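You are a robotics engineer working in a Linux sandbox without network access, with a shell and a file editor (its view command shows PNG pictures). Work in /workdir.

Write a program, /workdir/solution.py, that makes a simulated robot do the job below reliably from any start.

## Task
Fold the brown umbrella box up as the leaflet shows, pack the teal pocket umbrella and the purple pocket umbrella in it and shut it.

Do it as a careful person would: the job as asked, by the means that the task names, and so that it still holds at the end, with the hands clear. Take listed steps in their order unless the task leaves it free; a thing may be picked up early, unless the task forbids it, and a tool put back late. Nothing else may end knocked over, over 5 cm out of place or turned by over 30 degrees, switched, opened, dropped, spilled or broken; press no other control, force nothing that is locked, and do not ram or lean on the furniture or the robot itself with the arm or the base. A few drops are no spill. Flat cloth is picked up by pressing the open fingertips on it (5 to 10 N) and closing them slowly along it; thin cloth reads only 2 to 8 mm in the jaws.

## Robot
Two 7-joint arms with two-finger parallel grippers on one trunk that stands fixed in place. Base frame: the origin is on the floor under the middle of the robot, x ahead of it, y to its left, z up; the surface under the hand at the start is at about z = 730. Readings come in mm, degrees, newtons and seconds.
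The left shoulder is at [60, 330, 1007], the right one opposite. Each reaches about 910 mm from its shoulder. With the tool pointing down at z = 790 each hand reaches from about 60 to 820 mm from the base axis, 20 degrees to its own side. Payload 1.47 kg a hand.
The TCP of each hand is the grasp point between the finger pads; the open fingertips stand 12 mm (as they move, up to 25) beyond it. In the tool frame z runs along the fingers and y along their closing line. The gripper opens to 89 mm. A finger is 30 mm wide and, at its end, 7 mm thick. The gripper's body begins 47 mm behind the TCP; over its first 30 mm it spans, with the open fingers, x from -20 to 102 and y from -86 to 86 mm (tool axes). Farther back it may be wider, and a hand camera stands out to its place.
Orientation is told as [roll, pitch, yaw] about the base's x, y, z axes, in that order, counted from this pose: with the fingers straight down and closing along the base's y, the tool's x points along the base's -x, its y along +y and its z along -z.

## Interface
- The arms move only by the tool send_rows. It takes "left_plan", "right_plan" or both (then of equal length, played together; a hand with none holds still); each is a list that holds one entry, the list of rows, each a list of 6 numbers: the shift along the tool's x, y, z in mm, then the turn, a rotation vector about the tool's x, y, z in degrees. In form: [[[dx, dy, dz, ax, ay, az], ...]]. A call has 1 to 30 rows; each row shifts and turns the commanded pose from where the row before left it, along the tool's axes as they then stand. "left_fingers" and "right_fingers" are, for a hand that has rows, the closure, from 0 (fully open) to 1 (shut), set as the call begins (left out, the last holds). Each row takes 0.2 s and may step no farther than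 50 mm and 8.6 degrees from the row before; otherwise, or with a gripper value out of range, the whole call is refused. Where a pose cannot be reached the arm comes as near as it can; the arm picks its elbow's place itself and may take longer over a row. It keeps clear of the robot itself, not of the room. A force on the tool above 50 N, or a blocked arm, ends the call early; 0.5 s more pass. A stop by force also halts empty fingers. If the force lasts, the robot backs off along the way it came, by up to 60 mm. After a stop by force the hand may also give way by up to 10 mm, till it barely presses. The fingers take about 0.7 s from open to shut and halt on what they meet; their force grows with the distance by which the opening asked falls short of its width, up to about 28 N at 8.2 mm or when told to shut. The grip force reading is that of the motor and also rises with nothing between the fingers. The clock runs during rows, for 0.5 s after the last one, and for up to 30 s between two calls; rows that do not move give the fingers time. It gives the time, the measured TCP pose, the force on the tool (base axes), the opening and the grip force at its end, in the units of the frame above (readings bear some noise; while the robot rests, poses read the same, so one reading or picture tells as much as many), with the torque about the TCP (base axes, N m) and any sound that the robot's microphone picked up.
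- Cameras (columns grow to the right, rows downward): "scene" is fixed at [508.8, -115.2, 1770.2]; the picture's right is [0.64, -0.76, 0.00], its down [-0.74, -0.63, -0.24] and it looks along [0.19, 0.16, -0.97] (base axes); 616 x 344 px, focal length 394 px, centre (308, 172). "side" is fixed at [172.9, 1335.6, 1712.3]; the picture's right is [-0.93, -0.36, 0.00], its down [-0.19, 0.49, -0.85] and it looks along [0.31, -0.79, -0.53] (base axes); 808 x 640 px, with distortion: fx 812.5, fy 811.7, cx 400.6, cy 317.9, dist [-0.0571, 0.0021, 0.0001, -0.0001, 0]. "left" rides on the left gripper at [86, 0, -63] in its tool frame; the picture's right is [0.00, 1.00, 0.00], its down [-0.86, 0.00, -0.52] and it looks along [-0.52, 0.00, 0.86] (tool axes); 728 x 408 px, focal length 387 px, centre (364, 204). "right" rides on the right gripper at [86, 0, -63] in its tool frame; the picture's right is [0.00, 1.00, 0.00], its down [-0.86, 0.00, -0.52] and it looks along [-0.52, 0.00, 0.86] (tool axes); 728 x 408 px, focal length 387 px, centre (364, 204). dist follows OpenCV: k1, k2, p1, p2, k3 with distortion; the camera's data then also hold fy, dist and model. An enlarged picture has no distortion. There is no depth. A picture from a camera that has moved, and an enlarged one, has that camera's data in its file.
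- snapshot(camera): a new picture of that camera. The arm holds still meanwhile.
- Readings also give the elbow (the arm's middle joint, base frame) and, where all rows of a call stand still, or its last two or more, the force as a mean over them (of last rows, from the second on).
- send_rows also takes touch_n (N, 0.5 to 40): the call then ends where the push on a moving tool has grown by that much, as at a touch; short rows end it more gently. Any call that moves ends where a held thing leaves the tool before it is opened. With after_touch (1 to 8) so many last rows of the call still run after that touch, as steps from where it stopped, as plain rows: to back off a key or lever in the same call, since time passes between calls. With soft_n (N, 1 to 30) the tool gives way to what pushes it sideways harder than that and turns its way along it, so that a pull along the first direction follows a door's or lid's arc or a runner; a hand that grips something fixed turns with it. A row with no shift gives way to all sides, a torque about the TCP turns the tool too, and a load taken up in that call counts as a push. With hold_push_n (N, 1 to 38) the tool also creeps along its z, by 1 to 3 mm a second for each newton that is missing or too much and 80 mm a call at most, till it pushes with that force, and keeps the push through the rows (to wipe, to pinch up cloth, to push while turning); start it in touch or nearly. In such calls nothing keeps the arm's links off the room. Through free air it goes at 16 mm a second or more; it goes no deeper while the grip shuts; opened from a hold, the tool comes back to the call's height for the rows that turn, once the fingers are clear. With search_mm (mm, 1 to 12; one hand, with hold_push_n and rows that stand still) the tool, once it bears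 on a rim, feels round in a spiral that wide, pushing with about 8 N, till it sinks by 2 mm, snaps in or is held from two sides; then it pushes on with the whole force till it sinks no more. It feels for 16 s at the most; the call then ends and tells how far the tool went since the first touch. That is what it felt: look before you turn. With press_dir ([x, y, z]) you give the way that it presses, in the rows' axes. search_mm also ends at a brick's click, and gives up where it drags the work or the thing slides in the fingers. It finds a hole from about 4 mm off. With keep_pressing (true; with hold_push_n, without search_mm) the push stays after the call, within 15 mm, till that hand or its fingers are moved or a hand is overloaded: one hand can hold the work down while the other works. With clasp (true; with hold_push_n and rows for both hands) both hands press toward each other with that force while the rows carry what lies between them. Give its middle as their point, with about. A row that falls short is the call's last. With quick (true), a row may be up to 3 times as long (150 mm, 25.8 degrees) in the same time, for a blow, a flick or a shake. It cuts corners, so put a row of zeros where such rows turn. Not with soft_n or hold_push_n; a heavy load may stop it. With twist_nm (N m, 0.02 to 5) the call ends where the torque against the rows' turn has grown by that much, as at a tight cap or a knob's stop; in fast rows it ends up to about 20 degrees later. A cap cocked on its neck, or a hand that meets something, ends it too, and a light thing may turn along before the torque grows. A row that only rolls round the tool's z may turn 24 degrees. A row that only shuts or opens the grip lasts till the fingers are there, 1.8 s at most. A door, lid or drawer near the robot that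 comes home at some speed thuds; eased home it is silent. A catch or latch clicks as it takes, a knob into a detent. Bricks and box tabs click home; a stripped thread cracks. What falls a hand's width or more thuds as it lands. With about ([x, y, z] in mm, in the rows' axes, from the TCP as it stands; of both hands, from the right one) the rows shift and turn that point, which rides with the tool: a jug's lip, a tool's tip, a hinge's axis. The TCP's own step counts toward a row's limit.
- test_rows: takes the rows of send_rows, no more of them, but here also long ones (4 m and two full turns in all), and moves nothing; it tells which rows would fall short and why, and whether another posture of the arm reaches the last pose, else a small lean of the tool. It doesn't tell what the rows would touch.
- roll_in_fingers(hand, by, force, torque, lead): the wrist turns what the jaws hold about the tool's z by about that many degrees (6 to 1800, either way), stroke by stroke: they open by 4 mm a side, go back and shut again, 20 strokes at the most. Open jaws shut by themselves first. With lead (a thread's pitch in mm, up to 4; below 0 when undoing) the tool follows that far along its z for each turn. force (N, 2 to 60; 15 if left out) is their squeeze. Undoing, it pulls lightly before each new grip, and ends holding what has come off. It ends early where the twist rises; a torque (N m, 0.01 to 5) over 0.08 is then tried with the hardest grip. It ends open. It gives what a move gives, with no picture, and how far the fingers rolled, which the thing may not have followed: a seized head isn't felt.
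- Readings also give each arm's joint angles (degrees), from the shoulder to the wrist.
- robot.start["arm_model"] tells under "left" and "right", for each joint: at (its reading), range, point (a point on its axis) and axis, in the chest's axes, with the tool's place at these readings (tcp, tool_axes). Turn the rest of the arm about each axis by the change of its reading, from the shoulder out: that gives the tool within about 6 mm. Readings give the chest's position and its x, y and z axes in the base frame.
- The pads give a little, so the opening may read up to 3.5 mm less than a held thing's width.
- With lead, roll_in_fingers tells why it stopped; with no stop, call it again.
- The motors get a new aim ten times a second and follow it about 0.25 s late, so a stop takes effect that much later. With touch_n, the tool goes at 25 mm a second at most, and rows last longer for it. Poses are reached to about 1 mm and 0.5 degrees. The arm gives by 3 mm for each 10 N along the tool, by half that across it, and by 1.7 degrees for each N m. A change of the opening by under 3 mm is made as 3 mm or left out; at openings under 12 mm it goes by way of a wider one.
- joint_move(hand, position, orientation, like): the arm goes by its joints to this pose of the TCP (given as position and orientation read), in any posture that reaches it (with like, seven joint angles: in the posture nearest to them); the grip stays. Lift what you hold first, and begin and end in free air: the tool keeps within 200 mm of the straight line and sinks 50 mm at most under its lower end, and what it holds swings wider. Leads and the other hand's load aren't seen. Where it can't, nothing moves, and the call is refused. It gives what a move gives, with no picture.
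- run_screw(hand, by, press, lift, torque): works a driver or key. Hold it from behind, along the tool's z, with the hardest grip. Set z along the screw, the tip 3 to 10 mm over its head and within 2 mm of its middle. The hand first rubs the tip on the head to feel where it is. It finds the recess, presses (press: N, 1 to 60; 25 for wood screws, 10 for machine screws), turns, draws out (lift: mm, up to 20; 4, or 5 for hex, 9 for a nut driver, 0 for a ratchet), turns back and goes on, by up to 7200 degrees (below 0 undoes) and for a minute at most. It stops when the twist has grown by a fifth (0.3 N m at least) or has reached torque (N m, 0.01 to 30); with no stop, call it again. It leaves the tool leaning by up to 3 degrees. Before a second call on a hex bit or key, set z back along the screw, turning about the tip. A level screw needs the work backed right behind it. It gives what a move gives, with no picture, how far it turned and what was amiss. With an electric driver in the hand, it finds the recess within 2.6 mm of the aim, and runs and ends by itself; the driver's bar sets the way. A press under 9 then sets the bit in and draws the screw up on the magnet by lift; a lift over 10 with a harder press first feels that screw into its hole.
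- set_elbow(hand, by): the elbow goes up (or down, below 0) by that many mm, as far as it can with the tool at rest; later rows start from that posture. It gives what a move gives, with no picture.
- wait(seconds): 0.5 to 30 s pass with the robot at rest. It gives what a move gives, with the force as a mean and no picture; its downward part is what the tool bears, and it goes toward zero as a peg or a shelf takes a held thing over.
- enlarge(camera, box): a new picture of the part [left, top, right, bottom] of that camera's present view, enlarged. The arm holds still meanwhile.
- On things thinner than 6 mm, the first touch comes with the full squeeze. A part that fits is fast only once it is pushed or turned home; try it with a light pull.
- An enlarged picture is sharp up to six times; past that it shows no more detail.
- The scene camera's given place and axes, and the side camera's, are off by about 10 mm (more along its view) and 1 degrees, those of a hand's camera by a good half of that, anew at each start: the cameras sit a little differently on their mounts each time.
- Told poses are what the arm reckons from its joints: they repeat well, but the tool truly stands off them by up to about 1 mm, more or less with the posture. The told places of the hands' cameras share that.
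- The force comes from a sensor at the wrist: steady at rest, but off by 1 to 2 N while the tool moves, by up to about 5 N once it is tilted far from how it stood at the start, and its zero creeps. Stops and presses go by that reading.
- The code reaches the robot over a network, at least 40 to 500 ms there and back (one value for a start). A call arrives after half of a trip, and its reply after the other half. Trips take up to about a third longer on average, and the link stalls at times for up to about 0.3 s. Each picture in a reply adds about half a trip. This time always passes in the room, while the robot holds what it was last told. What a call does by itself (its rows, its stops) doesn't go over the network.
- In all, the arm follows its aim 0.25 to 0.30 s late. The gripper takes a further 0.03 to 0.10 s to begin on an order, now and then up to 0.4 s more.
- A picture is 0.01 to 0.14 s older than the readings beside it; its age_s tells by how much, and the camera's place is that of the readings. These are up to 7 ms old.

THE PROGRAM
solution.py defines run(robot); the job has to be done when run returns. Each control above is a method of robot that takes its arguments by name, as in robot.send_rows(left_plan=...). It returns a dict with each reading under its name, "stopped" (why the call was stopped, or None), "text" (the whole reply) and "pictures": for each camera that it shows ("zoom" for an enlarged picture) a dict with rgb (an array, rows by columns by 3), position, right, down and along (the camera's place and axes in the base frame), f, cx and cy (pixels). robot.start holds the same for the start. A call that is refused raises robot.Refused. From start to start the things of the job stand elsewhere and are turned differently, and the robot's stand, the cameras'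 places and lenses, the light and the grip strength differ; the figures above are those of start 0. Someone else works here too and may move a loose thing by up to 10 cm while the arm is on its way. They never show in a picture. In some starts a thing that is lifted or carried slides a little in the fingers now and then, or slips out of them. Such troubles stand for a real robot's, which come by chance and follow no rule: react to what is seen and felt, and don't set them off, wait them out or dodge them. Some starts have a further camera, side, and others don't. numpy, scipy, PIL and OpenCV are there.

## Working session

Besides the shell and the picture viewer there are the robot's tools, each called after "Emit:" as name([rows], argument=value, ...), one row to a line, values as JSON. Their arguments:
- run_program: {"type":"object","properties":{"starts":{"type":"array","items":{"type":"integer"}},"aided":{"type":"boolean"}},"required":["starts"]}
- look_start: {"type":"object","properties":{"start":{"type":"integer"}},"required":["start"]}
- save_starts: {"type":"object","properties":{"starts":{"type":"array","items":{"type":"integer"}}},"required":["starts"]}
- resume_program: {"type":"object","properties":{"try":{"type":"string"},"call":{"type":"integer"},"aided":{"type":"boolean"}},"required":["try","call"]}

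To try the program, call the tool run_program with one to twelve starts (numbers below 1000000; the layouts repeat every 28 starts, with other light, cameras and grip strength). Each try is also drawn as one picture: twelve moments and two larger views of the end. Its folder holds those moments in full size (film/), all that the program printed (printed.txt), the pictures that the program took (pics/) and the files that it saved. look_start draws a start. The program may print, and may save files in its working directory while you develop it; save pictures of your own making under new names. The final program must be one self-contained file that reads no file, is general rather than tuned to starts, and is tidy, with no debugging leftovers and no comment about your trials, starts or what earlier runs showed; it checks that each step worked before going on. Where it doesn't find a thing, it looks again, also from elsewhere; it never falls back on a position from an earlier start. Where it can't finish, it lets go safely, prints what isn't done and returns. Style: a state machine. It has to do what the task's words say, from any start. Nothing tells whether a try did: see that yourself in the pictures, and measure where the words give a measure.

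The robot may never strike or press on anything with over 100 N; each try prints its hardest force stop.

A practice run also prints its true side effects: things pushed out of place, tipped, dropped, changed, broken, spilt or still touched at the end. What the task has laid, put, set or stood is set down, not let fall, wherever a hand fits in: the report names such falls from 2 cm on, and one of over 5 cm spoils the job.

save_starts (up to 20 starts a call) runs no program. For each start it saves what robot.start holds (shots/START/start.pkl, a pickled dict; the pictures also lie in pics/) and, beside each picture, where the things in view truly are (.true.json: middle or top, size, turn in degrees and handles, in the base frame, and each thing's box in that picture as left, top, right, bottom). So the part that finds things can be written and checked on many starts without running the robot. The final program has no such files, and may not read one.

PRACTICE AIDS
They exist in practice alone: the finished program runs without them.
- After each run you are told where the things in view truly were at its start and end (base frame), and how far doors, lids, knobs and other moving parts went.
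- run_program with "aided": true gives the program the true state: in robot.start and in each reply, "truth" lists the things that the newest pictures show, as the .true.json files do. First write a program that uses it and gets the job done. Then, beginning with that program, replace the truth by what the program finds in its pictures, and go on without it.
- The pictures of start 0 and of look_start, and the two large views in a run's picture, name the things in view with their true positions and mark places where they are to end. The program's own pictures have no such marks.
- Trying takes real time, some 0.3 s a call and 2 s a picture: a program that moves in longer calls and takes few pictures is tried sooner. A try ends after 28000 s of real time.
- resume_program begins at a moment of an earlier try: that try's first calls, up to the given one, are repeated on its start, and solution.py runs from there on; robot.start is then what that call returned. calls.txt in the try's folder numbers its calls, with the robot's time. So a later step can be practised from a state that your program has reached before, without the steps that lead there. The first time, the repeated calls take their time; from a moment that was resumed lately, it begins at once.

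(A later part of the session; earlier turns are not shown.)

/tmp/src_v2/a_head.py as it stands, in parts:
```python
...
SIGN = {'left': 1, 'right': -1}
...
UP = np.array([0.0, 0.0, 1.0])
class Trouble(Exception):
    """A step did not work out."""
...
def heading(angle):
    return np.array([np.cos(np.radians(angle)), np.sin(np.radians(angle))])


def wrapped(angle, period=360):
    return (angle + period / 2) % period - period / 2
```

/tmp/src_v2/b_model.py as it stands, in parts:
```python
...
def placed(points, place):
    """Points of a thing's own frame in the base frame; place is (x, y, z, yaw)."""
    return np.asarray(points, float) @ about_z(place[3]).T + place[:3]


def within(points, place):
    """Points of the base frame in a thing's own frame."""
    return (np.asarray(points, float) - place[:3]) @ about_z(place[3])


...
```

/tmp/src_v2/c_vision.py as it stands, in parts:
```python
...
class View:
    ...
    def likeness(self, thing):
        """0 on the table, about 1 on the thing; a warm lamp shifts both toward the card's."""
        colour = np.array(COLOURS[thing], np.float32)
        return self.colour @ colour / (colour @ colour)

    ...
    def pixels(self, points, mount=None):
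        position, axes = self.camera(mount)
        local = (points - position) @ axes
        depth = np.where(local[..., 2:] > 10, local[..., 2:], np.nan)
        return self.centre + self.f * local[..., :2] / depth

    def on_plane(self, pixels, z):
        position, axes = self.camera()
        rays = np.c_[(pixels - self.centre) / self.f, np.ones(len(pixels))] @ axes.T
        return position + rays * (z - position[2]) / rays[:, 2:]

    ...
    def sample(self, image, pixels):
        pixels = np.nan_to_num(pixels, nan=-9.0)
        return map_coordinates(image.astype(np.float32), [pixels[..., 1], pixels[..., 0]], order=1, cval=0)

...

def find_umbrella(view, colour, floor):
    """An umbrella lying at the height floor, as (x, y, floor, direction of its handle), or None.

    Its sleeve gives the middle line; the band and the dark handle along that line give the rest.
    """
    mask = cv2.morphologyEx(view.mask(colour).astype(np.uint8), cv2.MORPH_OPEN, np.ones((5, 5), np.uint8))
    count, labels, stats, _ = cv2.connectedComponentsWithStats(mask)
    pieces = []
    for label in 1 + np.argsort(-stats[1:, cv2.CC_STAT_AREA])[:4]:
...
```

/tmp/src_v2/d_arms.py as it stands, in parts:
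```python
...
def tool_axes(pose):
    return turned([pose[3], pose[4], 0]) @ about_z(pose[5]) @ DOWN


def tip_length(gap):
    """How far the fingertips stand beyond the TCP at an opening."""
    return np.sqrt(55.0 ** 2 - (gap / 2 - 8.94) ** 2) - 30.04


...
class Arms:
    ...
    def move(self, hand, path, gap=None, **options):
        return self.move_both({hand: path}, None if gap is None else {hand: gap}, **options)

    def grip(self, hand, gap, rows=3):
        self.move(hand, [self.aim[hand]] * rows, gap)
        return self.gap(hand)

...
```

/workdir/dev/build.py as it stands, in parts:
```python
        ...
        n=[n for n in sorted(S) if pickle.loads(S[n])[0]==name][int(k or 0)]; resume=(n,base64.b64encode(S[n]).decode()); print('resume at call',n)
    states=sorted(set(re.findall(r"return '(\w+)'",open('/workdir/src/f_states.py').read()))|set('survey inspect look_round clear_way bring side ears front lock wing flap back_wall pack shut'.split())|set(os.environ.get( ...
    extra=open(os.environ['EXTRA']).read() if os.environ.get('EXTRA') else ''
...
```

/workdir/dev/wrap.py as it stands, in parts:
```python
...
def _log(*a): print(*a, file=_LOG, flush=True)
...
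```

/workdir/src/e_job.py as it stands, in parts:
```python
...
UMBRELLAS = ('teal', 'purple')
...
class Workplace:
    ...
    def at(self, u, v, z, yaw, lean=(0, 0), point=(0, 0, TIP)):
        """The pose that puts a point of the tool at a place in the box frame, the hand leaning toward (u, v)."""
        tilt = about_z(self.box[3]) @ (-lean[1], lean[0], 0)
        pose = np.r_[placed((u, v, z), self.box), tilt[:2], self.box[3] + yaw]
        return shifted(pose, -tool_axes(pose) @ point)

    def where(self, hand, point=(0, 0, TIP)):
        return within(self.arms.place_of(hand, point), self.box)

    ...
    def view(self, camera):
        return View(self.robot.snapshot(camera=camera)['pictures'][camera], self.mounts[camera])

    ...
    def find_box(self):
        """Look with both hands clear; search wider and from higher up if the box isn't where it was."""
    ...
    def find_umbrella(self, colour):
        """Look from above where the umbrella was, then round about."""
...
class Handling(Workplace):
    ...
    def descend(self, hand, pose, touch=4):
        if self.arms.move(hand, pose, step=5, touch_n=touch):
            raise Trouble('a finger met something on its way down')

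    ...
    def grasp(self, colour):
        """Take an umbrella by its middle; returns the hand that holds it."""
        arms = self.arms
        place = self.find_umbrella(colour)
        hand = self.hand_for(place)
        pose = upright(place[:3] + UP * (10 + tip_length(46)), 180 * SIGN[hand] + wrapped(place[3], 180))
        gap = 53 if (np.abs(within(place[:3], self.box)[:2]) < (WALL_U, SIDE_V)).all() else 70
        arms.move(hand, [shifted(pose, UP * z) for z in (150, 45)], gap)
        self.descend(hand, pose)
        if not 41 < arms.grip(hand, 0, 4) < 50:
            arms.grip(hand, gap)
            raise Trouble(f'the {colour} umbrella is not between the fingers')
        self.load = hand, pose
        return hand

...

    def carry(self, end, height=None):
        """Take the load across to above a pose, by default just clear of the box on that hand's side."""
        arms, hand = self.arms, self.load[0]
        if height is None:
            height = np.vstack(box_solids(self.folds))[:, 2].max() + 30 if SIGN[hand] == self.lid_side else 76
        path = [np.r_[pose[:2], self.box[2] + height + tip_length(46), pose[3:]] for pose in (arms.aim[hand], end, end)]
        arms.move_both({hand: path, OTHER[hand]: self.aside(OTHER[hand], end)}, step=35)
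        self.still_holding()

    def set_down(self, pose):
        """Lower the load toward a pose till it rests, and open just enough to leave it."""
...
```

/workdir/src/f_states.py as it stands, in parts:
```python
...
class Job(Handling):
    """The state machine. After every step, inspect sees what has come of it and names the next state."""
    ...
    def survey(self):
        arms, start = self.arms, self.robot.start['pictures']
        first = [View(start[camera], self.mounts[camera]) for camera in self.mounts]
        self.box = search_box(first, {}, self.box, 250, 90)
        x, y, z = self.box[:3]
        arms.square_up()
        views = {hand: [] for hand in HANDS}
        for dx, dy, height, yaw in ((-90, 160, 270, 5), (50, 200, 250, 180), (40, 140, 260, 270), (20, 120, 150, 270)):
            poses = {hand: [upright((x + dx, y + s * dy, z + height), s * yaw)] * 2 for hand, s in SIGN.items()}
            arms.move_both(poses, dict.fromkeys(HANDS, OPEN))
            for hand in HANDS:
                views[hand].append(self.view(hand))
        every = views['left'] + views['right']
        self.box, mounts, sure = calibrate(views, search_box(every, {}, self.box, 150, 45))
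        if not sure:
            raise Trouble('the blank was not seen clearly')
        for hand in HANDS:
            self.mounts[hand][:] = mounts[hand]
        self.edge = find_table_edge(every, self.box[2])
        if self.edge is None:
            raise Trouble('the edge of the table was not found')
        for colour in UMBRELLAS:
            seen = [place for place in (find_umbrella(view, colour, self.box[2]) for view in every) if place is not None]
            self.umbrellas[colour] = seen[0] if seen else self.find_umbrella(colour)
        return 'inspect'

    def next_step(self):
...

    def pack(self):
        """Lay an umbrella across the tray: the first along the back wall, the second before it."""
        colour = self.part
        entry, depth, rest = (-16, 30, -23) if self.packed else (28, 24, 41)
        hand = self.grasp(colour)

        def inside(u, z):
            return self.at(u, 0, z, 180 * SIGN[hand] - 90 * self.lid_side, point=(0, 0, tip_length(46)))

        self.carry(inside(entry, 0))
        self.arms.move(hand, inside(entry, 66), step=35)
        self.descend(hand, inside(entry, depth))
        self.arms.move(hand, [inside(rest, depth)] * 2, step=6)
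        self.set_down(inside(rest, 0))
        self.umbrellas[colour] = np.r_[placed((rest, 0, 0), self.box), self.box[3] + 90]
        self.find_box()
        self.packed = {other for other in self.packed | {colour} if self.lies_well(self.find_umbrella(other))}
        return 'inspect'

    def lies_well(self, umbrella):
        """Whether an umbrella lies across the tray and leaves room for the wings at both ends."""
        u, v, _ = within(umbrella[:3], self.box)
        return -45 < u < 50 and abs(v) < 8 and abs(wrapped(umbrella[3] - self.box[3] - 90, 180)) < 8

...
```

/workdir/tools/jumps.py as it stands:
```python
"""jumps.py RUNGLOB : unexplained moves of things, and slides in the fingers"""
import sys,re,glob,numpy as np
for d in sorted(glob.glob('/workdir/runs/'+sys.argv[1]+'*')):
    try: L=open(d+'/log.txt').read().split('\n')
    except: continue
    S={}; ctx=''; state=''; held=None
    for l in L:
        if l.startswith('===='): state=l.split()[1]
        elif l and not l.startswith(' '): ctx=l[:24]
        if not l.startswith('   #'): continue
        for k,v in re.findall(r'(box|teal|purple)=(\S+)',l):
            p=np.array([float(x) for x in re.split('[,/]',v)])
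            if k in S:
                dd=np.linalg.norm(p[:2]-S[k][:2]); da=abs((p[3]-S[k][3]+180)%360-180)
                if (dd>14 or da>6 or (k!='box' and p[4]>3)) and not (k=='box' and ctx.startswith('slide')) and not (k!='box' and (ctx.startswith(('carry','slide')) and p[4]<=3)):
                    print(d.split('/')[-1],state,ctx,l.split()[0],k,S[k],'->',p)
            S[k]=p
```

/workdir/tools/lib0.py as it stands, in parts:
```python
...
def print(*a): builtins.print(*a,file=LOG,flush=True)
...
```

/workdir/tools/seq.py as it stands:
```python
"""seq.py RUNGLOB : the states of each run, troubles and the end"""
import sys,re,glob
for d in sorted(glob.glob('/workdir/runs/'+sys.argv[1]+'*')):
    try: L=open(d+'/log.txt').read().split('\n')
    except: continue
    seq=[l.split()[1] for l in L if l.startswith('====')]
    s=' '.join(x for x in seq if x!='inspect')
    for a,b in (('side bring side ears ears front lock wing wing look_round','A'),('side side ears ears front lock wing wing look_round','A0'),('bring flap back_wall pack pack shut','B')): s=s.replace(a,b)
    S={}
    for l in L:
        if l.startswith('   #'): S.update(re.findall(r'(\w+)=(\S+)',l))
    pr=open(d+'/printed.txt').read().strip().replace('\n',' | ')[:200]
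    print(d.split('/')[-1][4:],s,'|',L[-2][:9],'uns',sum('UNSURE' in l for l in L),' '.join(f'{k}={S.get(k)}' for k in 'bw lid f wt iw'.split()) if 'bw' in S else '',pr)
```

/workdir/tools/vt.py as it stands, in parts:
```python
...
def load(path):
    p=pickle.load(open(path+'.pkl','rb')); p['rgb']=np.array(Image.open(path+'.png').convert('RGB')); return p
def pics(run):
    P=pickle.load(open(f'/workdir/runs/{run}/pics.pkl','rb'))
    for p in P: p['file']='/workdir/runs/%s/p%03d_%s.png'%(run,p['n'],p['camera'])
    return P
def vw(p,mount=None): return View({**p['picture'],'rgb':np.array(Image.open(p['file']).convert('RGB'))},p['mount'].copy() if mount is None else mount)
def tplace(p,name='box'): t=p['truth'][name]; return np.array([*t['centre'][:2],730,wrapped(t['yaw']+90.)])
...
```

```bash
cd /workdir && python3 tools/seq.py 039 | cut -c1-170; python3 tools/jumps.py 039 | head; n=$(grep -n "==== pack" runs/039_start1011/log.txt | head -1 | cut -d: -f1); sed -n "$((n-2)),$((n+125))p" runs/039_start1011/log.txt | grep -v " pic \|^find_box\|^let_go" | cut -c1-180
```

```text
start1000 survey A B | END t607 uns 0 bw=87 lid=93 f=86 wt=87 iw=92 
start1001 survey A B | END t638 uns 0 bw=89 lid=92 f=88 wt=86 iw=93 
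start1002 survey A B | END t618 uns 0 bw=87 lid=94 f=86 wt=87 iw=92 
start1003 survey A B | END t609 uns 0 bw=89 lid=91 f=89 wt=86 iw=93 
start1004 survey A B | END t693 uns 0 bw=87 lid=93 f=86 wt=85 iw=94 
start1005 survey A B | END t615 uns 0 bw=87 lid=93 f=86 wt=86 iw=93 
start1006 survey A B | END t663 uns 0 bw=87 lid=93 f=86 wt=86 iw=93 
start1007 survey A B | END t707 uns 0 bw=87 lid=94 f=86 wt=85 iw=94 
start1008 survey A B | END t658 uns 0 bw=88 lid=93 f=87 wt=84 iw=95 
start1009 survey A B | END t624 uns 0 bw=87 lid=93 f=86 wt=84 iw=95 
start1010 survey A B | END t646 uns 0 bw=87 lid=94 f=86 wt=84 iw=94 
start1011 survey A clear_way bring flap back_wall pack pack pack look_round pack look_round pack look_round pack look_round pack look_round | END t753 uns 0 bw=40 lid=5 f
   fit 520.3,49.8,729.9,-90.8 err 1.2,0.3/-0.8 sure sd 0.3,0.5,0.2 ag 1.00,0.98 bw=44(-2) lid=8(+2) f=69(+2) lbe=87(-2) lwg=86(+1) rbe=92(+2) rwg=85(+1)
==== pack call 261 t578 cpu15 purple
grasp(purple)
find_umbrella(purple)
   #262 t583 L -100.6,0.5,176.6 F0.2,0.6,-0.1 g89 R 391.1,133.8,187.2 F0.5,0.1,-0.2 g89 
   -> [ 607.2 -342.6  729.9   36.3] err -0.4,0.7/-0.7
   #264 t586 R 392.4,93.0,58.5 F0.5,0.3,0.0 g70 
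   #265 t589 R 392.8,92.7,13.5 F0.4,0.0,-0.2 g70 
   #266 t591 R 392.6,92.4,9.0 F0.4,0.0,0.1 g46 
carry(520,22,753,0,0,-181)
   #267 t595 L -232.1,-2.0,176.0 F0.2,0.5,0.2 g89 R 29.5,-1.5,186.4 F0.6,-0.4,-2.1 g46 purple=518,21,921/0/0
   #268 t597 R 29.4,-1.4,64.7 F0.3,-0.2,-2.3 g46 purple=518,21,800/0/0
   #269 t600 R 29.7,-1.1,22.6 F0.5,-0.2,-2.1 g46 purple=519,21,758/0/0
   #270 t602 R 42.1,-0.9,22.6 F0.2,-0.4,-2.1 g46 bw=45 lbe=85 rbe=86 box=520,49,731/-90/0 purple=518,8,758/0/0
set_down(520,9,753,0,0,-181)
   #271 t603 R 42.2,-0.8,12.5 F0.4,-0.2,-2.1 g46 STOP touch purple=519,9,747/0/0
   #272 t605 R 42.2,-0.7,13.3 F0.4,-0.2,-0.6 g51 
   #273 t606 R 42.1,-0.4,58.4 F0.4,0.1,-0.5 g51 
   #274 t608 R 42.0,-0.8,188.6 F0.4,-0.1,-0.5 g51 
   #275 t612 L -99.6,0.6,177.2 F0.1,0.7,0.0 g89 R 216.3,-0.6,206.9 F0.0,-0.2,-0.6 g89 
   fit 520.2,48.4,729.9,-90.6 err 0.6,0.2/-0.6 sure sd 0.4,0.4,0.2 ag 1.00,0.95 bw=43(-2) lid=8(+2) f=71(+3) lbe=87(+2) lwg=87(+2) rbe=92(+6) rwg=85(+1)
find_umbrella(purple)
   #278 t616 L 39.1,41.6,187.7 F0.2,0.6,0.3 g89 R 301.1,0.5,207.0 F0.1,0.1,-0.1 g89 
   -> [517.2   7.2 729.9 359.5] err -1.8,-1.8/-0.5
==== inspect call 279 t616 cpu16 J 22,27,13,88,-6,66,37 | 34,0,-24,120,0,60,100
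   #280 t620 L -100.2,-0.5,176.7 F0.3,0.6,-0.1 g89 R 215.9,-1.1,206.9 F0.4,0.0,-0.4 g89 
   fit 520.6,48.4,729.9,-90.6 err 0.6,0.6/-0.6 sure sd 0.4,0.3,0.2 ag 1.00,1.00 bw=43(-2) lid=8(+3) f=72(+4) lbe=87(+2) lwg=87(+2) rbe=92(+6) rwg=85(+1)
==== pack call 282 t620 cpu16 teal
grasp(teal)
find_umbrella(teal)
   #283 t625 L -151.6,116.6,188.0 F0.3,0.6,0.1 g89 R 216.1,-1.6,206.9 F0.3,-0.3,-0.3 g89 
   -> [598.1 198.7 729.9 359.1] err 0.1,-0.3/-0.9
   #285 t628 L -151.3,76.1,60.1 F0.2,0.5,0.5 g70 
   #286 t630 L -151.2,75.9,14.4 F0.2,0.6,0.3 g70 
   #287 t632 L -151.0,75.9,10.1 F0.2,0.6,0.3 g46 
carry(521,64,753,0,0,179)
   #288 t635 L -16.1,-0.1,75.7 F0.3,0.4,-1.5 g46 R 245.2,-1.1,206.5 F0.5,0.0,-0.5 g89 teal=521,65,810/0/0
   #289 t636 L -15.6,-0.1,66.3 F-0.0,0.5,-1.6 g46 teal=521,65,800/0/0
   #290 t638 L -15.8,0.3,29.6 F0.3,0.5,-1.4 g46 teal=521,65,763/0/0
   #291 t640 L -22.4,0.1,29.9 F1.2,0.5,-1.8 g46 box=520,50,731/-90/0 teal=521,72,764/0/0
set_down(521,71,753,0,0,179)
   #292 t642 L -23.1,0.6,13.0 F0.4,0.4,0.5 g46 STOP touch bw=44 box=520,51,731/-90/0 teal=521,72,747/0/0 purple=519,10,747/0/0
   #293 t644 L -23.3,0.4,13.6 F0.4,0.2,0.1 g50 bw=40 lbe=84 rbe=85 box=520,53,731/-90/0 teal=521,74,747/0/0 purple=519,12,747/0/0
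   #294 t645 L -23.3,0.5,59.4 F0.3,0.6,0.2 g51 teal=521,75,747/0/0 purple=519,17,747/0/0
   #295 t647 L -22.9,-0.4,188.9 F0.3,0.6,0.1 g51 
   #296 t650 L -99.7,0.4,177.9 F0.2,0.5,0.1 g89 R 215.4,0.3,207.1 F0.3,0.0,-0.4 g89 
   fit 520.5,52.9,729.9,-90.5 err 0.0,0.5/-0.5 sure sd 0.4,0.4,0.2 ag 0.99,1.00 bw=40(-0) lid=5(+0) f=71(+4) lbe=87(+3) lwg=86(+1) rbe=92(+7) rwg=85(+1)
find_umbrella(teal)
   #299 t655 L -18.5,41.2,187.5 F0.1,0.5,0.0 g89 R 241.6,1.7,206.7 F0.4,0.0,-0.5 g89 
   -> [519.2  73.6 729.9 359.7] err -1.8,-1.5/-0.3
find_umbrella(purple)
   #301 t657 L 45.5,38.5,188.4 F0.2,0.6,0.0 g89 R 305.1,1.6,206.5 F0.3,0.2,-0.6 g89 
   -> [495.7  16.1 729.9 179.1] err 23.3,1.3/179.1
==== inspect call 302 t657 cpu17 J 23,26,13,89,-6,66,37 | 32,0,-22,120,0,60,100
   #303 t661 L -100.6,-0.2,177.4 F0.2,0.7,0.2 g89 R 214.0,0.7,206.2 F0.4,-0.1,-0.4 g89 
   fit 520.5,52.9,729.9,-90.6 err 0.1,0.5/-0.6 sure sd 0.4,0.4,0.2 ag 0.94,1.00 bw=41(+1) lid=3(-1) f=71(+4) lbe=87(+3) lwg=84(-1) rbe=92(+7) rwg=85(+1)
==== pack call 305 t661 cpu17 purple
grasp(purple)
find_umbrella(purple)
   #306 t666 L 36.8,17.4,188.5 F0.1,0.6,0.2 g89 R 296.6,0.8,206.9 F0.3,0.0,-0.3 g89 
   -> [516.9  15.3 729.9 359.5] err -2.1,-1.7/-0.5
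   #308 t668 L 38.1,-2.8,57.3 F0.2,0.9,0.3 g53 
   #309 t671 L 37.6,-3.5,21.5 F0.1,0.3,1.1 g53 STOP touch 
TROUBLE in grasp a finger met something on its way down
get_clear()
   #310 t672 L 37.9,-2.9,97.0 F0.3,0.5,-0.2 g53 
   #311 t674 R 296.1,0.7,237.4 F0.3,-0.2,-0.5 g89 
==== look_round call 311 t674 cpu17 purple
find_umbrella(purple)
   #312 t675 L 36.8,37.5,188.7 F0.4,0.5,-0.1 g89 R 298.0,0.4,206.2 F0.5,0.0,-0.5 g89 
   -> [517.1  15.5 729.9 359.2] err -1.9,-1.5/-0.8
==== inspect call 313 t675 cpu17 J 23,25,11,91,-5,65,36 | 30,0,-20,120,0,60,101
   #314 t679 L -101.0,-0.3,177.2 F0.3,0.6,-0.1 g89 R 214.8,-0.8,207.1 F0.3,0.1,-0.5 g89 
   fit 520.5,53.0,729.9,-90.5 err -0.0,0.5/-0.5 sure sd 0.3,0.4,0.2 ag 0.97,1.00 bw=41(+1) lid=4(-1) f=72(+4) lbe=87(+3) lwg=84(-1) rbe=92(+7) rwg=85(+1)
==== pack call 316 t679 cpu18 purple
grasp(purple)
find_umbrella(purple)
   #317 t684 L 37.1,38.0,188.2 F0.2,0.3,0.1 g89 R 297.9,1.0,206.7 F0.1,-0.3,-0.4 g89 
   -> [495.4  15.8 729.9 179.2] err 23.6,1.5/179.2
   #319 t687 L 37.7,-25.5,56.4 F0.7,0.4,0.2 g53 
   #320 t689 L 36.1,-25.5,22.0 F0.4,0.8,1.1 g53 STOP touch teal=521,76,747/-1/0
TROUBLE in grasp a finger met something on its way down
get_clear()
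   #321 t691 L 36.5,-24.7,96.6 F0.2,0.4,-0.3 g53 
   #322 t692 R 297.4,0.8,236.8 F0.5,-0.1,-0.6 g89 
==== look_round call 322 t692 cpu18 purple
find_umbrella(purple)
   #323 t694 L 36.6,16.5,187.6 F0.1,0.2,-0.2 g89 R 298.1,0.5,207.3 F0.1,0.2,-0.4 g89 
   -> [517.1  15.3 729.9 359.3] err -1.8,-1.7/-0.7
==== inspect call 324 t694 cpu18 J 24,21,12,96,-4,63,36 | 29,0,-18,120,0,60,101
   #325 t698 L -100.1,0.4,176.7 F0.4,0.5,0.0 g89 R 215.0,-0.3,206.9 F0.2,-0.2,-0.6 g89 
   fit 520.5,52.9,729.9,-90.6 err 0.1,0.5/-0.6 sure sd 0.4,0.4,0.2 ag 1.00,1.00 bw=41(+1) lid=3(-1) f=72(+4) lbe=87(+3) lwg=84(-1) rbe=92(+7) rwg=85(+1)
==== pack call 327 t698 cpu18 purple
grasp(purple)
find_umbrella(purple)
   #328 t702 L 37.2,37.9,188.2 F0.2,0.3,0.0 g89 R 297.6,1.2,207.4 F0.2,-0.1,-0.4 g89 
```

```bash
cd /workdir && cat tools/sheet.py | head -20; python3 tools/sheet.py 2 728 runs/039_start1011/p301_left.png runs/039_start1011/p306_left.png 2>&1 | tail -3; ls runs/039_start1011/p30*; cat tools/vt.py | head -30
```

```text
import sys,glob
from PIL import Image,ImageDraw
cols=int(sys.argv[1]); w=int(sys.argv[2]); fs=sys.argv[3:]
ims=[Image.open(f).convert('RGB') for f in fs]; ims=[m.resize((w,int(m.height*w/m.width)),Image.LANCZOS) for m in ims]
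rows=[ims[i:i+cols] for i in range(0,len(ims),cols)]
W=Image.new('RGB',(cols*w,sum(max(m.height for m in r) for r in rows))); y=0; k=0
for r in rows:
    for i,m in enumerate(r):
        W.paste(m,(i*w,y)); ImageDraw.Draw(W).text((i*w+3,y+2),fs[k].split('/')[-1][:-4],fill=(255,0,0)); k+=1
    y+=max(m.height for m in r)
W.save('view/a.png')
    fp = builtins.open(filename, "rb")
FileNotFoundError: [Errno 2] No such file or directory: 'runs/039_start1011/p301_left.png'
runs/039_start1011/p300_left.png
runs/039_start1011/p302_left.png
runs/039_start1011/p304_left.png
runs/039_start1011/p305_right.png
runs/039_start1011/p307_left.png
import sys,pickle,json,glob,os
exec(''.join(open('/workdir/src/'+f).read() for f in sorted(os.listdir('/workdir/src')) if f.endswith('.py')))
from PIL import Image
np.set_printoptions(suppress=True,precision=2,linewidth=200)
def load(path):
    p=pickle.load(open(path+'.pkl','rb')); p['rgb']=np.array(Image.open(path+'.png').convert('RGB')); return p
def pics(run):
    P=pickle.load(open(f'/workdir/runs/{run}/pics.pkl','rb'))
    for p in P: p['file']='/workdir/runs/%s/p%03d_%s.png'%(run,p['n'],p['camera'])
    return P
def vw(p,mount=None): return View({**p['picture'],'rgb':np.array(Image.open(p['file']).convert('RGB'))},p['mount'].copy() if mount is None else mount)
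def tplace(p,name='box'): t=p['truth'][name]; return np.array([*t['centre'][:2],730,wrapped(t['yaw']+90.)])
def overlay(v,p,place,folds):
    im=np.array(Image.open(p['file']).convert('RGB'))
    for s in box_solids(folds):
        q=v.pixels(placed(s,place))
        if np.isfinite(q).all(): cv2.polylines(im,[cv2.convexHull(np.round(q*8).astype(np.int32))],True,(255,0,255),1,cv2.LINE_AA,3)
    return im
```

```bash
cd /workdir && python3 tools/sheet.py 2 728 runs/039_start1011/p302_left.png runs/039_start1011/p307_left.png
```

```text
(no output)
```

View /workdir/view/a.png

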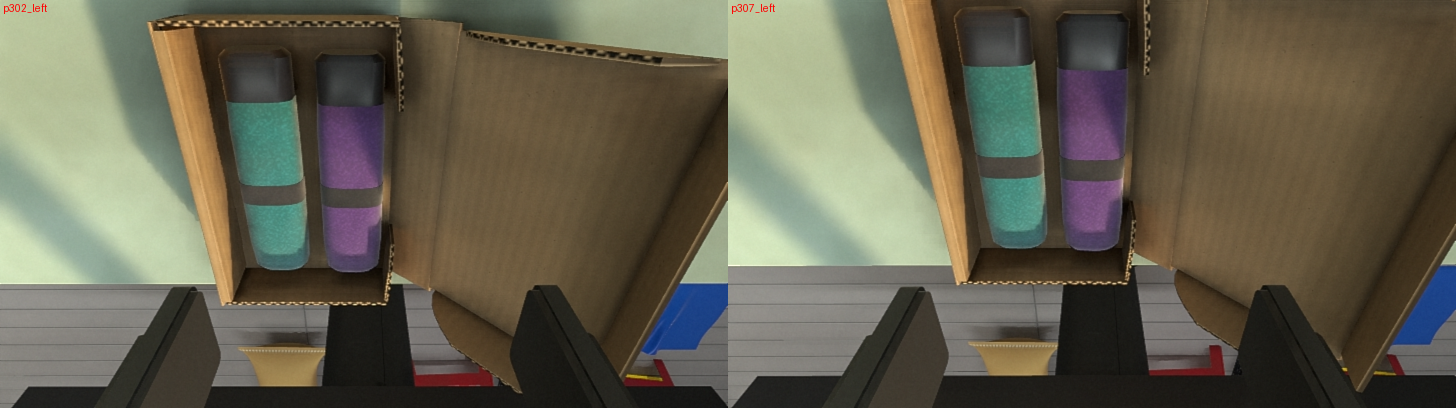

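```bash
cd /workdir && cat > /tmp/u1.py <<'E'
exec(open('/workdir/tools/vt.py').read())
P=pics('039_start1011')
for n in (302,307):
    p=[q for q in P if q['n']==n][0]; v=vw(p)
    for c in ('purple','teal'):
        t=tplace(p,c); s=np.arange(-105,106,5.)
        line=v.pixels(placed([(x,0,27.5+3) for x in s],t))
        print(n,c,t, find_umbrella(v,c,730))
        for name,im,k in (('like',v.likeness(c),10),('warm',v.likeness('card'),10),('grey',v.grey,.1),('card',v.card,1),('table',v.table,1)):
            print('  %5s'%name,' '.join('%2.0f'%x for x in v.sample(im,line)*k))
    break
print('       ',' '.join('%2.0f'%abs(x/5) for x in s))
E
python3 /tmp/u1.py
```

```text
302 purple [519.  17. 730.   0.] [495.71  16.06 730.   179.15]
   like -0 -0 -0  0 -1  4  7  9  9 10 10 11 10 11 11 11 11 10  2  2  2 11 11 10 10 11 11 11 11 11 11 11  7  2  2  2  2  2  2  1  1  0 -1
   warm 12 12 13 13 14  6 -2 -3 -2  1  2  2  1  2  2  2  2  1  3  2  2  1  2  2  2  1  1  1  1  1  0  0 -1 -2 -2 -2 -1 -1  4  8  8  8 12
   grey  5  5  4  3  3  3  9  9  9 12 12 12 11 11 11 11 11 11  7  7  7 12 11 12 11 11 11 10 10 10  9  8  6  6  7  7  6  5  4  5  6  7  8
   card  1  0  0  0  0  0  0  0  0  0  0  0  0  0  0  0  0  0  0  0  0  0  0  0  0  0  0  0  0  0  0  0  0  0  0  0  0  0  0  1  1  1  1
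  table  0  0  0  0  0  0  0  0  0  0  0  0  0  0  0  0  0  0  0  0  0  0  0  0  0  0  0  0  0  0  0  0  0  0  0  0  0  0  0  0  0  0  0
302 teal [521.  75. 730.   0.] [519.76  74.56 730.   359.85]
   like -7 -8 -8 -8 -8 -6  6  7  8  8  9 10  9 10 10 10 10  9 -2 -2 -2  9  9  9  8  9 10 11 10 11 10  9  7 -1 -1 -1 -1 -2 -5 -6 -7 -7 -2
   warm 13 13 14 14 14  9 -9 -11 -12 -11 -13 -13 -13 -14 -14 -14 -14 -13  2  2  2 -13 -12 -12 -11 -12 -13 -15 -14 -15 -13 -13 -9 -0 -1 -1 -0  2  7  9 10 12  4
   grey  6  6  4  4  4  4 10 10  9 13 13 12 12 12 12 12 12 12  8  8  8 12 12 12 12 12 11 11 11 11 11 11 10  8  8  8  7  6  5  5  5  9  6
   card  1  1  0  0  0  0  0  0  0  0  0  0  0  0  0  0  0  0  0  0  0  0  0  0  0  0  0  0  0  0  0  0  0  0  0  0  0  0  0  0  1  1  0
  table  0  0  0  0  0  0  0  0  0  0  0  0  0  0  0  0  0  0  0  0  0  0  0  0  0  0  0  0  0  0  0  0  0  0  0  0  0  0  0  0  0  0  0
        21 20 19 18 17 16 15 14 13 12 11 10  9  8  7  6  5  4  3  2  1  0  1  2  3  4  5  6  7  8  9 10 11 12 13 14 15 16 17 18 19 20 21
```

```bash
cd /workdir && cat > tools/ureg.py <<'E'
"""ureg.py RUNPREFIX... : find_umbrella against the truth on all its pictures"""
exec(open('/workdir/tools/vt.py').read())
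from multiprocessing import Pool
def one(run):
    out=[]
    for p in pics(run):
        if 'find_umbrella' not in p['stack'] or p['camera']=='scene': continue
        v=vw(p)
        for c in UMBRELLAS:
            if c not in p['truth']: continue
            t=tplace(p,c); q=v.pixels(placed([(-85,0,28),(85,0,28)],t))
            if not (v.inside(q,0).all() and q[:,1].max()<290 and abs(q[:,0]-364).max()<200): continue
            f=find_umbrella(v,c,730); inbox=p['truth'][c]['centre'][2]>745.5
            out.append((run,p['n'],c,inbox,None if f is None else np.r_[within(f[:3],t)[:2],wrapped(f[3]-t[3])]))
    return out
runs=[os.path.basename(d) for a in sys.argv[1:] for d in sorted(glob.glob('/workdir/runs/'+a+'*')) if os.path.exists(d+'/pics.pkl')]
R=[r for o in Pool(4).map(one,runs) for r in o]
for inbox in (False,True):
    E=np.array([r[4] for r in R if r[3]==inbox and r[4] is not None]); good=(np.abs(E)<(4,4,3)).all(1)
    print('inbox',inbox,len(E),'mean',E[good].mean(0),'sd',E[good].std(0),'bad',(~good).sum(),'none',sum(r[3]==inbox and r[4] is None for r in R))
for r in [r for r in R if r[4] is None or (np.abs(r[4])>=(4,4,3)).any()][:14]: print(r)
E
python3 tools/ureg.py 034 038 039; nproc
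```

```text
inbox False 130 mean [ 0.08  0.08 -0.16] sd [0.54 0.63 0.4 ] bad 0 none 0
inbox True 174 mean [-1.34  0.12 -0.13] sd [0.54 1.01 0.42] bad 4 none 0
('039_start1011', 302, 'purple', True, array([-23.29,  -0.94, 179.15]))
('039_start1011', 318, 'purple', True, array([-23.6 ,  -1.16, 179.22]))
('039_start1011', 329, 'purple', True, array([-23.53,  -1.54, 179.63]))
('039_start1011', 346, 'purple', True, array([-23.58,  -1.32, 179.59]))
2
```

```bash
cd /workdir && python3 - <<'E'
s=open('src/c_vision.py').read()
i=s.index('def find_umbrella(')
s=s[:i]+'''def match_umbrella(view, colour, place):
    """Shift an umbrella's place along its length to where sleeve, band and handle fit best: (score, place)."""
    along = np.arange(-140, 140.1, 0.5)
    parts = [along < end for end in (-100, -88, -76, -18, -2, 55.5, 58, 78, 90, 100)]
    sleeve = np.select(parts, [0, -1, 0, 1, -1, 1, -1, -1, 0, 0])[80:-80]
    handle = np.select(parts, [0, -1, 0, 0, 0, 0, 0, 1, 0, -1])[80:-80]
    line = view.pixels(placed([(s, 0, 27.5) for s in along], place))
    coloured = (np.clip(view.sample(view.likeness(colour), line), 0.2, 0.8) - 0.5) / 0.3
    bare = 1 - 2 * view.sample(view.table | (view.likeness('card') > 0.55), line)
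    seen = view.inside(line)
    score = (np.correlate(coloured * seen, sleeve, 'valid') + np.correlate(bare * seen, handle, 'valid')) / 400
    return score.max(), place + np.r_[heading(place[3]) * (score.argmax() - 80) * 0.5, 0, 0]


def find_umbrella(view, colour, floor):
    """An umbrella lying at the height floor, as (x, y, floor, direction of its handle), or None.

    The two parts of its sleeve, either side of the band, give its middle line.
    """
    mask = cv2.morphologyEx(view.mask(colour).astype(np.uint8), cv2.MORPH_OPEN, np.ones((5, 5), np.uint8))
    _, labels, stats, _ = cv2.connectedComponentsWithStats(mask)
    pieces = []
    for label in 1 + np.argsort(-stats[1:, cv2.CC_STAT_AREA])[:4]:
        if stats[label, cv2.CC_STAT_AREA] > 60:
            pixels = cv2.convexHull(np.argwhere(labels == label)[:, ::-1].astype(np.float32))[:, 0]
            pieces.append(np.float32(view.on_plane(pixels, floor + 14)[:, :2]))
    found = [(0, None)]
    for pair in combinations(pieces, 2):
        centre, sizes, angle = cv2.minAreaRect(np.vstack(pair))
        angle += 90 * (sizes[1] > sizes[0])
        stagger = np.subtract(*(cv2.minAreaRect(piece)[0] for piece in pair)) @ heading(angle + 90)
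        if 36 < min(sizes) < 58 and 100 < max(sizes) < 175 and abs(stagger) < 12:
            found += [match_umbrella(view, colour, np.array([*centre, floor, yaw])) for yaw in (angle, angle + 180)]
    score, place = max(found, key=lambda entry: entry[0])
    return place if score > 0.6 else None


'''
open('src/c_vision.py','w').write(s)
E
python3 tools/ureg.py 034 038 039
cat > /tmp/u2.py <<'E'
exec(open('/workdir/tools/vt.py').read())
from multiprocessing import Pool
def one(run):
    out=[]
    for p in pics(run):
        if 'find_umbrella' not in p['stack'] or p['camera']=='scene': continue
        v=vw(p)
        for c in UMBRELLAS:
            t=tplace(p,c); q=v.pixels(placed([(-85,0,28),(85,0,28)],t))
            if not (v.inside(q,0).all() and q[:,1].max()<290 and abs(q[:,0]-364).max()<200): continue
            out.append((match_umbrella(v,c,t)[0],match_umbrella(v,c,t+(0,0,0,180))[0],p['truth'][c]['centre'][2]>745.5))
    return out
runs=[os.path.basename(d) for a in ('034','038','039') for d in sorted(glob.glob('/workdir/runs/'+a+'*'))]
R=np.array([r for o in Pool(2).map(one,runs) for r in o])
for k in (0,1):
    r=R[R[:,2]==k]; print(k,'true',np.percentile(r[:,0],[0,5,50,100]),'flipped',np.percentile(r[:,1],[0,50,95,100]),'margin',np.percentile(r[:,0]-r[:,1],[0,5,50]))
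E
python3 /tmp/u2.py
```

```text
inbox False 130 mean [ 0.25  0.08 -0.16] sd [0.59 0.63 0.4 ] bad 0 none 0
inbox True 174 mean [-1.15  0.08 -0.14] sd [0.59 1.02 0.43] bad 0 none 0
0 true [0.93 0.96 0.99 1.01] flipped [0.62 0.68 0.69 0.7 ] margin [0.27 0.3  0.32]
1 true [0.95 0.97 0.99 1.01] flipped [0.63 0.67 0.69 0.7 ] margin [0.29 0.3  0.32]
```

```bash
cd /workdir && python3 - <<'E'
def sub(f,a,b):
    s=open(f).read(); assert s.count(a)==1,(f,a,s.count(a)); open(f,'w').write(s.replace(a,b))
F='src/f_states.py'; J='src/e_job.py'
sub(J,"""        self.descend(hand, pose)
        if not 41 < arms.grip(hand, 0, 4) < 50:
""","""        arms.move(hand, pose, step=5, touch_n=4)
        if self.where(hand)[2] > 23:
            raise Trouble(f'the fingers did not get down beside the {colour} umbrella')
        if not 41 < arms.grip(hand, 0, 4) < 50:
""")
sub(J,"""    def carry(self, end, height=None):
""","""    def load_middle(self, colour):
        \"\"\"The middle of the load's underside, which may have slid along in the fingers, in the tool's frame.\"\"\"
        hand, grasped = self.load
        pose = self.arms.pose(hand)
        unmoved = np.r_[pose[:3] - UP * (10 + tip_length(46)), self.umbrellas[colour][3] + pose[5] - grasped[5]]
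        score, place = match_umbrella(self.view(hand), colour, unmoved)
        return ((place if score > 0.3 else unmoved)[:3] - pose[:3]) @ tool_axes(pose)

    def carry(self, end, height=None):
""")
s=open(F).read()
i=s.index('    def pack(self):'); j=s.index('    def lies_well(')
s=s[:i]+'''    def pack(self):
        """Lay an umbrella across the tray: the first along the back wall, the second beside it."""
        colour = self.part
        taken = [within(self.umbrellas[other][:3], self.box)[0] for other in self.packed]
        entry, rest, depth = (28, 41, 17) if not taken else (-16, -23, 22) if taken[0] > 0 else (38, 38, 24)
        hand = self.grasp(colour)
        middle = np.array([0, 0, 10 + tip_length(46)])

        def inside(u, z):
            return self.at(u, 0, z, 180 * SIGN[hand] - 90 * self.lid_side, point=middle)

        self.carry(inside(entry, 0))
        self.arms.move(hand, [inside(entry, 60)] * 2, step=35)
        middle = self.load_middle(colour)
        self.arms.move(hand, inside(entry, 58))
        self.descend(hand, inside(entry, depth))
        self.arms.move(hand, [inside(rest, depth)] * 2, step=6)
        self.set_down(inside(rest, -10))
        self.umbrellas[colour] = np.r_[placed((rest, 0, 0), self.box), self.box[3] + 90]
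        return 'look_round'

'''+s[j:]
open(F,'w').write(s)
sub(F,"""        for colour in UMBRELLAS:
            if colour not in self.packed:
                self.find_umbrella(colour)
        return 'inspect'
""","""        \"\"\"See where the umbrellas are. One alone counts as packed only where it leaves room for the other.\"\"\"
        if self.step != 'shut':
            for colour in UMBRELLAS:
                self.find_umbrella(colour)
        if self.step == 'pack':
            self.find_box()
            lying = {colour: within(place[:3], self.box)[0] for colour, place in self.umbrellas.items() if self.lies_well(place)}
            self.packed = {colour for colour, u in lying.items() if len(lying) == 2 or not -19 < u < 33}
        return 'inspect'
""")
sub(F,"abs(v) < 8 and","abs(v) < 10 and")
E
cat > dev/x_off.py <<'E'
_n=[0]
def _lm(f):
    def g(self,c):
        m=f(self,c); t=P.T[c]; pose=self.arms.pose(self.load[0])
        _log('   MIDDLE',m,'true',(np.array(t['centre'])-(0,0,14)-pose[:3])@tool_axes(pose)); return m
    return g
Job.load_middle=_lm(Job.load_middle)
def _fu(f):
    def g(self,c):
        p=f(self,c)
        if 'grasp' in P.stack and _n[0]<2:
            _n[0]+=1; p=p+np.r_[heading(p[3])*(22,-14)[_n[0]-1],0,0]; self.umbrellas[c]=p
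        return p
    return g
Job.find_umbrella=(lambda f,P=P,_n=_n: _fu(f))(Job.find_umbrella)
E
sed -i '1i globals().update(P=P)' dev/x_off.py; sed -i 's/^_n=\[0\]/globals()["_n"]=[0]/; s/(lambda f,P=P,_n=_n: _fu(f))/_fu/' dev/x_off.py; cat dev/x_off.py | head -3; EXTRA=dev/x_off.py python3 dev/build.py resume 039_start1011 pack
```

```text
globals().update(P=P)
globals()["_n"]=[0]
def _lm(f):
resume at call 261
```

Emit:
resume_program(try="039_start1011", call=261, aided=true)

```text
start 1011: the program ran to its end; ended at 804 s after 126 calls; force stops 0; side effects: none; picture: runs/040_start1011/film.png
truly, at the start (base frame, mm): brown umbrella box middle [583.0, -110.0, 731.0], turned -54.0 degrees; teal pocket umbrella middle [597.0, 174.0, 744.0], turned -89.0 degrees; brown umbrella box inside top [584.0, -109.0, 733.0], turned -54.0 degrees; purple pocket umbrella middle [608.0, -343.0, 744.0], turned -53.0 degrees; brown umbrella box inner wall middle [471.0, -190.0, 731.0], turned to 0.0 degrees (shut 90.0, open 0.0); brown umbrella box wall top middle [491.0, -176.0, 731.0], turned to -0.0 degrees (shut 90.0, open 0.0); brown umbrella box right front ear middle [581.0, -262.0, 731.0], turned to -0.0 degrees (shut 90.0, open 0.0); brown umbrella box front wall middle [511.0, -161.0, 731.0], turned to -0.0 degrees (shut 90.0, open 0.0); brown umbrella box left front ear middle [438.0, -62.0, 731.0], turned to -0.0 degrees (shut 90.0, open 0.0); brown umbrella box left side middle [511.0, -10.0, 731.0], turned to 0.0 degrees (shut 90.0, open 0.0); brown umbrella box right side middle [655.0, -210.0, 731.0], turned to 0.0 degrees (shut 90.0, open 0.0); brown umbrella box left back ear middle [583.0, 41.0, 731.0], turned to 0.0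 degrees (shut 90.0, open 0.0); brown umbrella box right back ear middle [726.0, -159.0, 731.0], turned to 0.0 degrees (shut 90.0, open 0.0); brown umbrella box back wall middle [655.0, -59.0, 731.0], turned to -0.0 degrees (shut 90.0, open 0.0); brown umbrella box left lid wing middle [659.0, 83.0, 731.0], turned to 0.0 degrees (shut 90.0, open 0.0)
truly, at the end (base frame, mm): brown umbrella box middle [519.0, 58.0, 731.0], turned 179.0 degrees; teal pocket umbrella middle [521.0, 80.0, 747.0], turned -91.0 degrees; brown umbrella box inside top [519.0, 56.0, 733.0], turned 179.0 degrees; purple pocket umbrella middle [518.0, 21.0, 747.0], turned -91.0 degrees; brown umbrella box wall top middle [520.0, 121.0, 775.0], turned to 85.0 degrees (shut 90.0, open 0.0); brown umbrella box front wall middle [520.0, 124.0, 753.0], turned to 89.3 degrees (shut 90.0, open 0.0); brown umbrella box inner wall middle [520.0, 117.0, 754.0], turned to 94.0 degrees (shut 90.0, open 0.0); brown umbrella box lid flap middle [520.0, 113.0, 755.0], turned to 85.7 degrees (shut 90.0, open 0.0); brown umbrella box lid middle [519.0, 50.0, 773.0], turned to 93.8 degrees (shut 90.0, open 0.0); brown umbrella box left front ear middle [595.0, 120.0, 753.0], turned to 89.5 degrees (shut 90.0, open 0.0); brown umbrella box right front ear middle [446.0, 122.0, 753.0], turned to 89.5 degrees (shut 90.0, open 0.0); brown umbrella box left lid wing middle [617.0, 52.0, 757.0], turned to 87.4 degrees (shut 90.0, open 0.0); brown umbrella box right lid wing middle [422.0, 54.0, 757.0], turned to 87.5 degrees (shut 90.0, open 0.0); brown umbrella box left side middle [621.0, 57.0, 753.0], turned to 89.3 degrees (shut 90.0, open 0.0); brown umbrella box right side middle [418.0, 59.0, 753.0], turned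 to 89.7 degrees (shut 90.0, open 0.0); brown umbrella box back wall middle [519.0, -10.0, 753.0], turned to 87.1 degrees (shut 90.0, open 0.0)
truly, parts that move: brown umbrella box inner wall turns from 90 (shut) to 0 (open) degrees: 0 at the start, 0 to 110.2 on the way, 94 at the end; brown umbrella box wall top turns from 90 (shut) to 0 (open) degrees: -0 at the start, -0 to 97.7 on the way, 85 at the end; brown umbrella box right front ear turns from 90 (shut) to 0 (open) degrees: -0 at the start, -18.6 to 135 on the way, 89.5 at the end; brown umbrella box front wall turns from 90 (shut) to 0 (open) degrees: -0 at the start, -0 to 90.6 on the way, 89.3 at the end; brown umbrella box left front ear turns from 90 (shut) to 0 (open) degrees: -0 at the start, -13.9 to 134.4 on the way, 89.5 at the end; brown umbrella box left side turns from 90 (shut) to 0 (open) degrees: 0 at the start, 0 to 141 on the way, 89.3 at the end; brown umbrella box right side turns from 90 (shut) to 0 (open) degrees: 0 at the start, 0 to 142.6 on the way, 89.7 at the end; brown umbrella box left back ear turns from 90 (shut) to 0 (open) degrees: 0 at the start, -13.9 to 152.9 on the way, 84.3 at the end
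pack: the fingers did not get down beside the teal umbrella
pack: the fingers did not get down beside the teal umbrella
```

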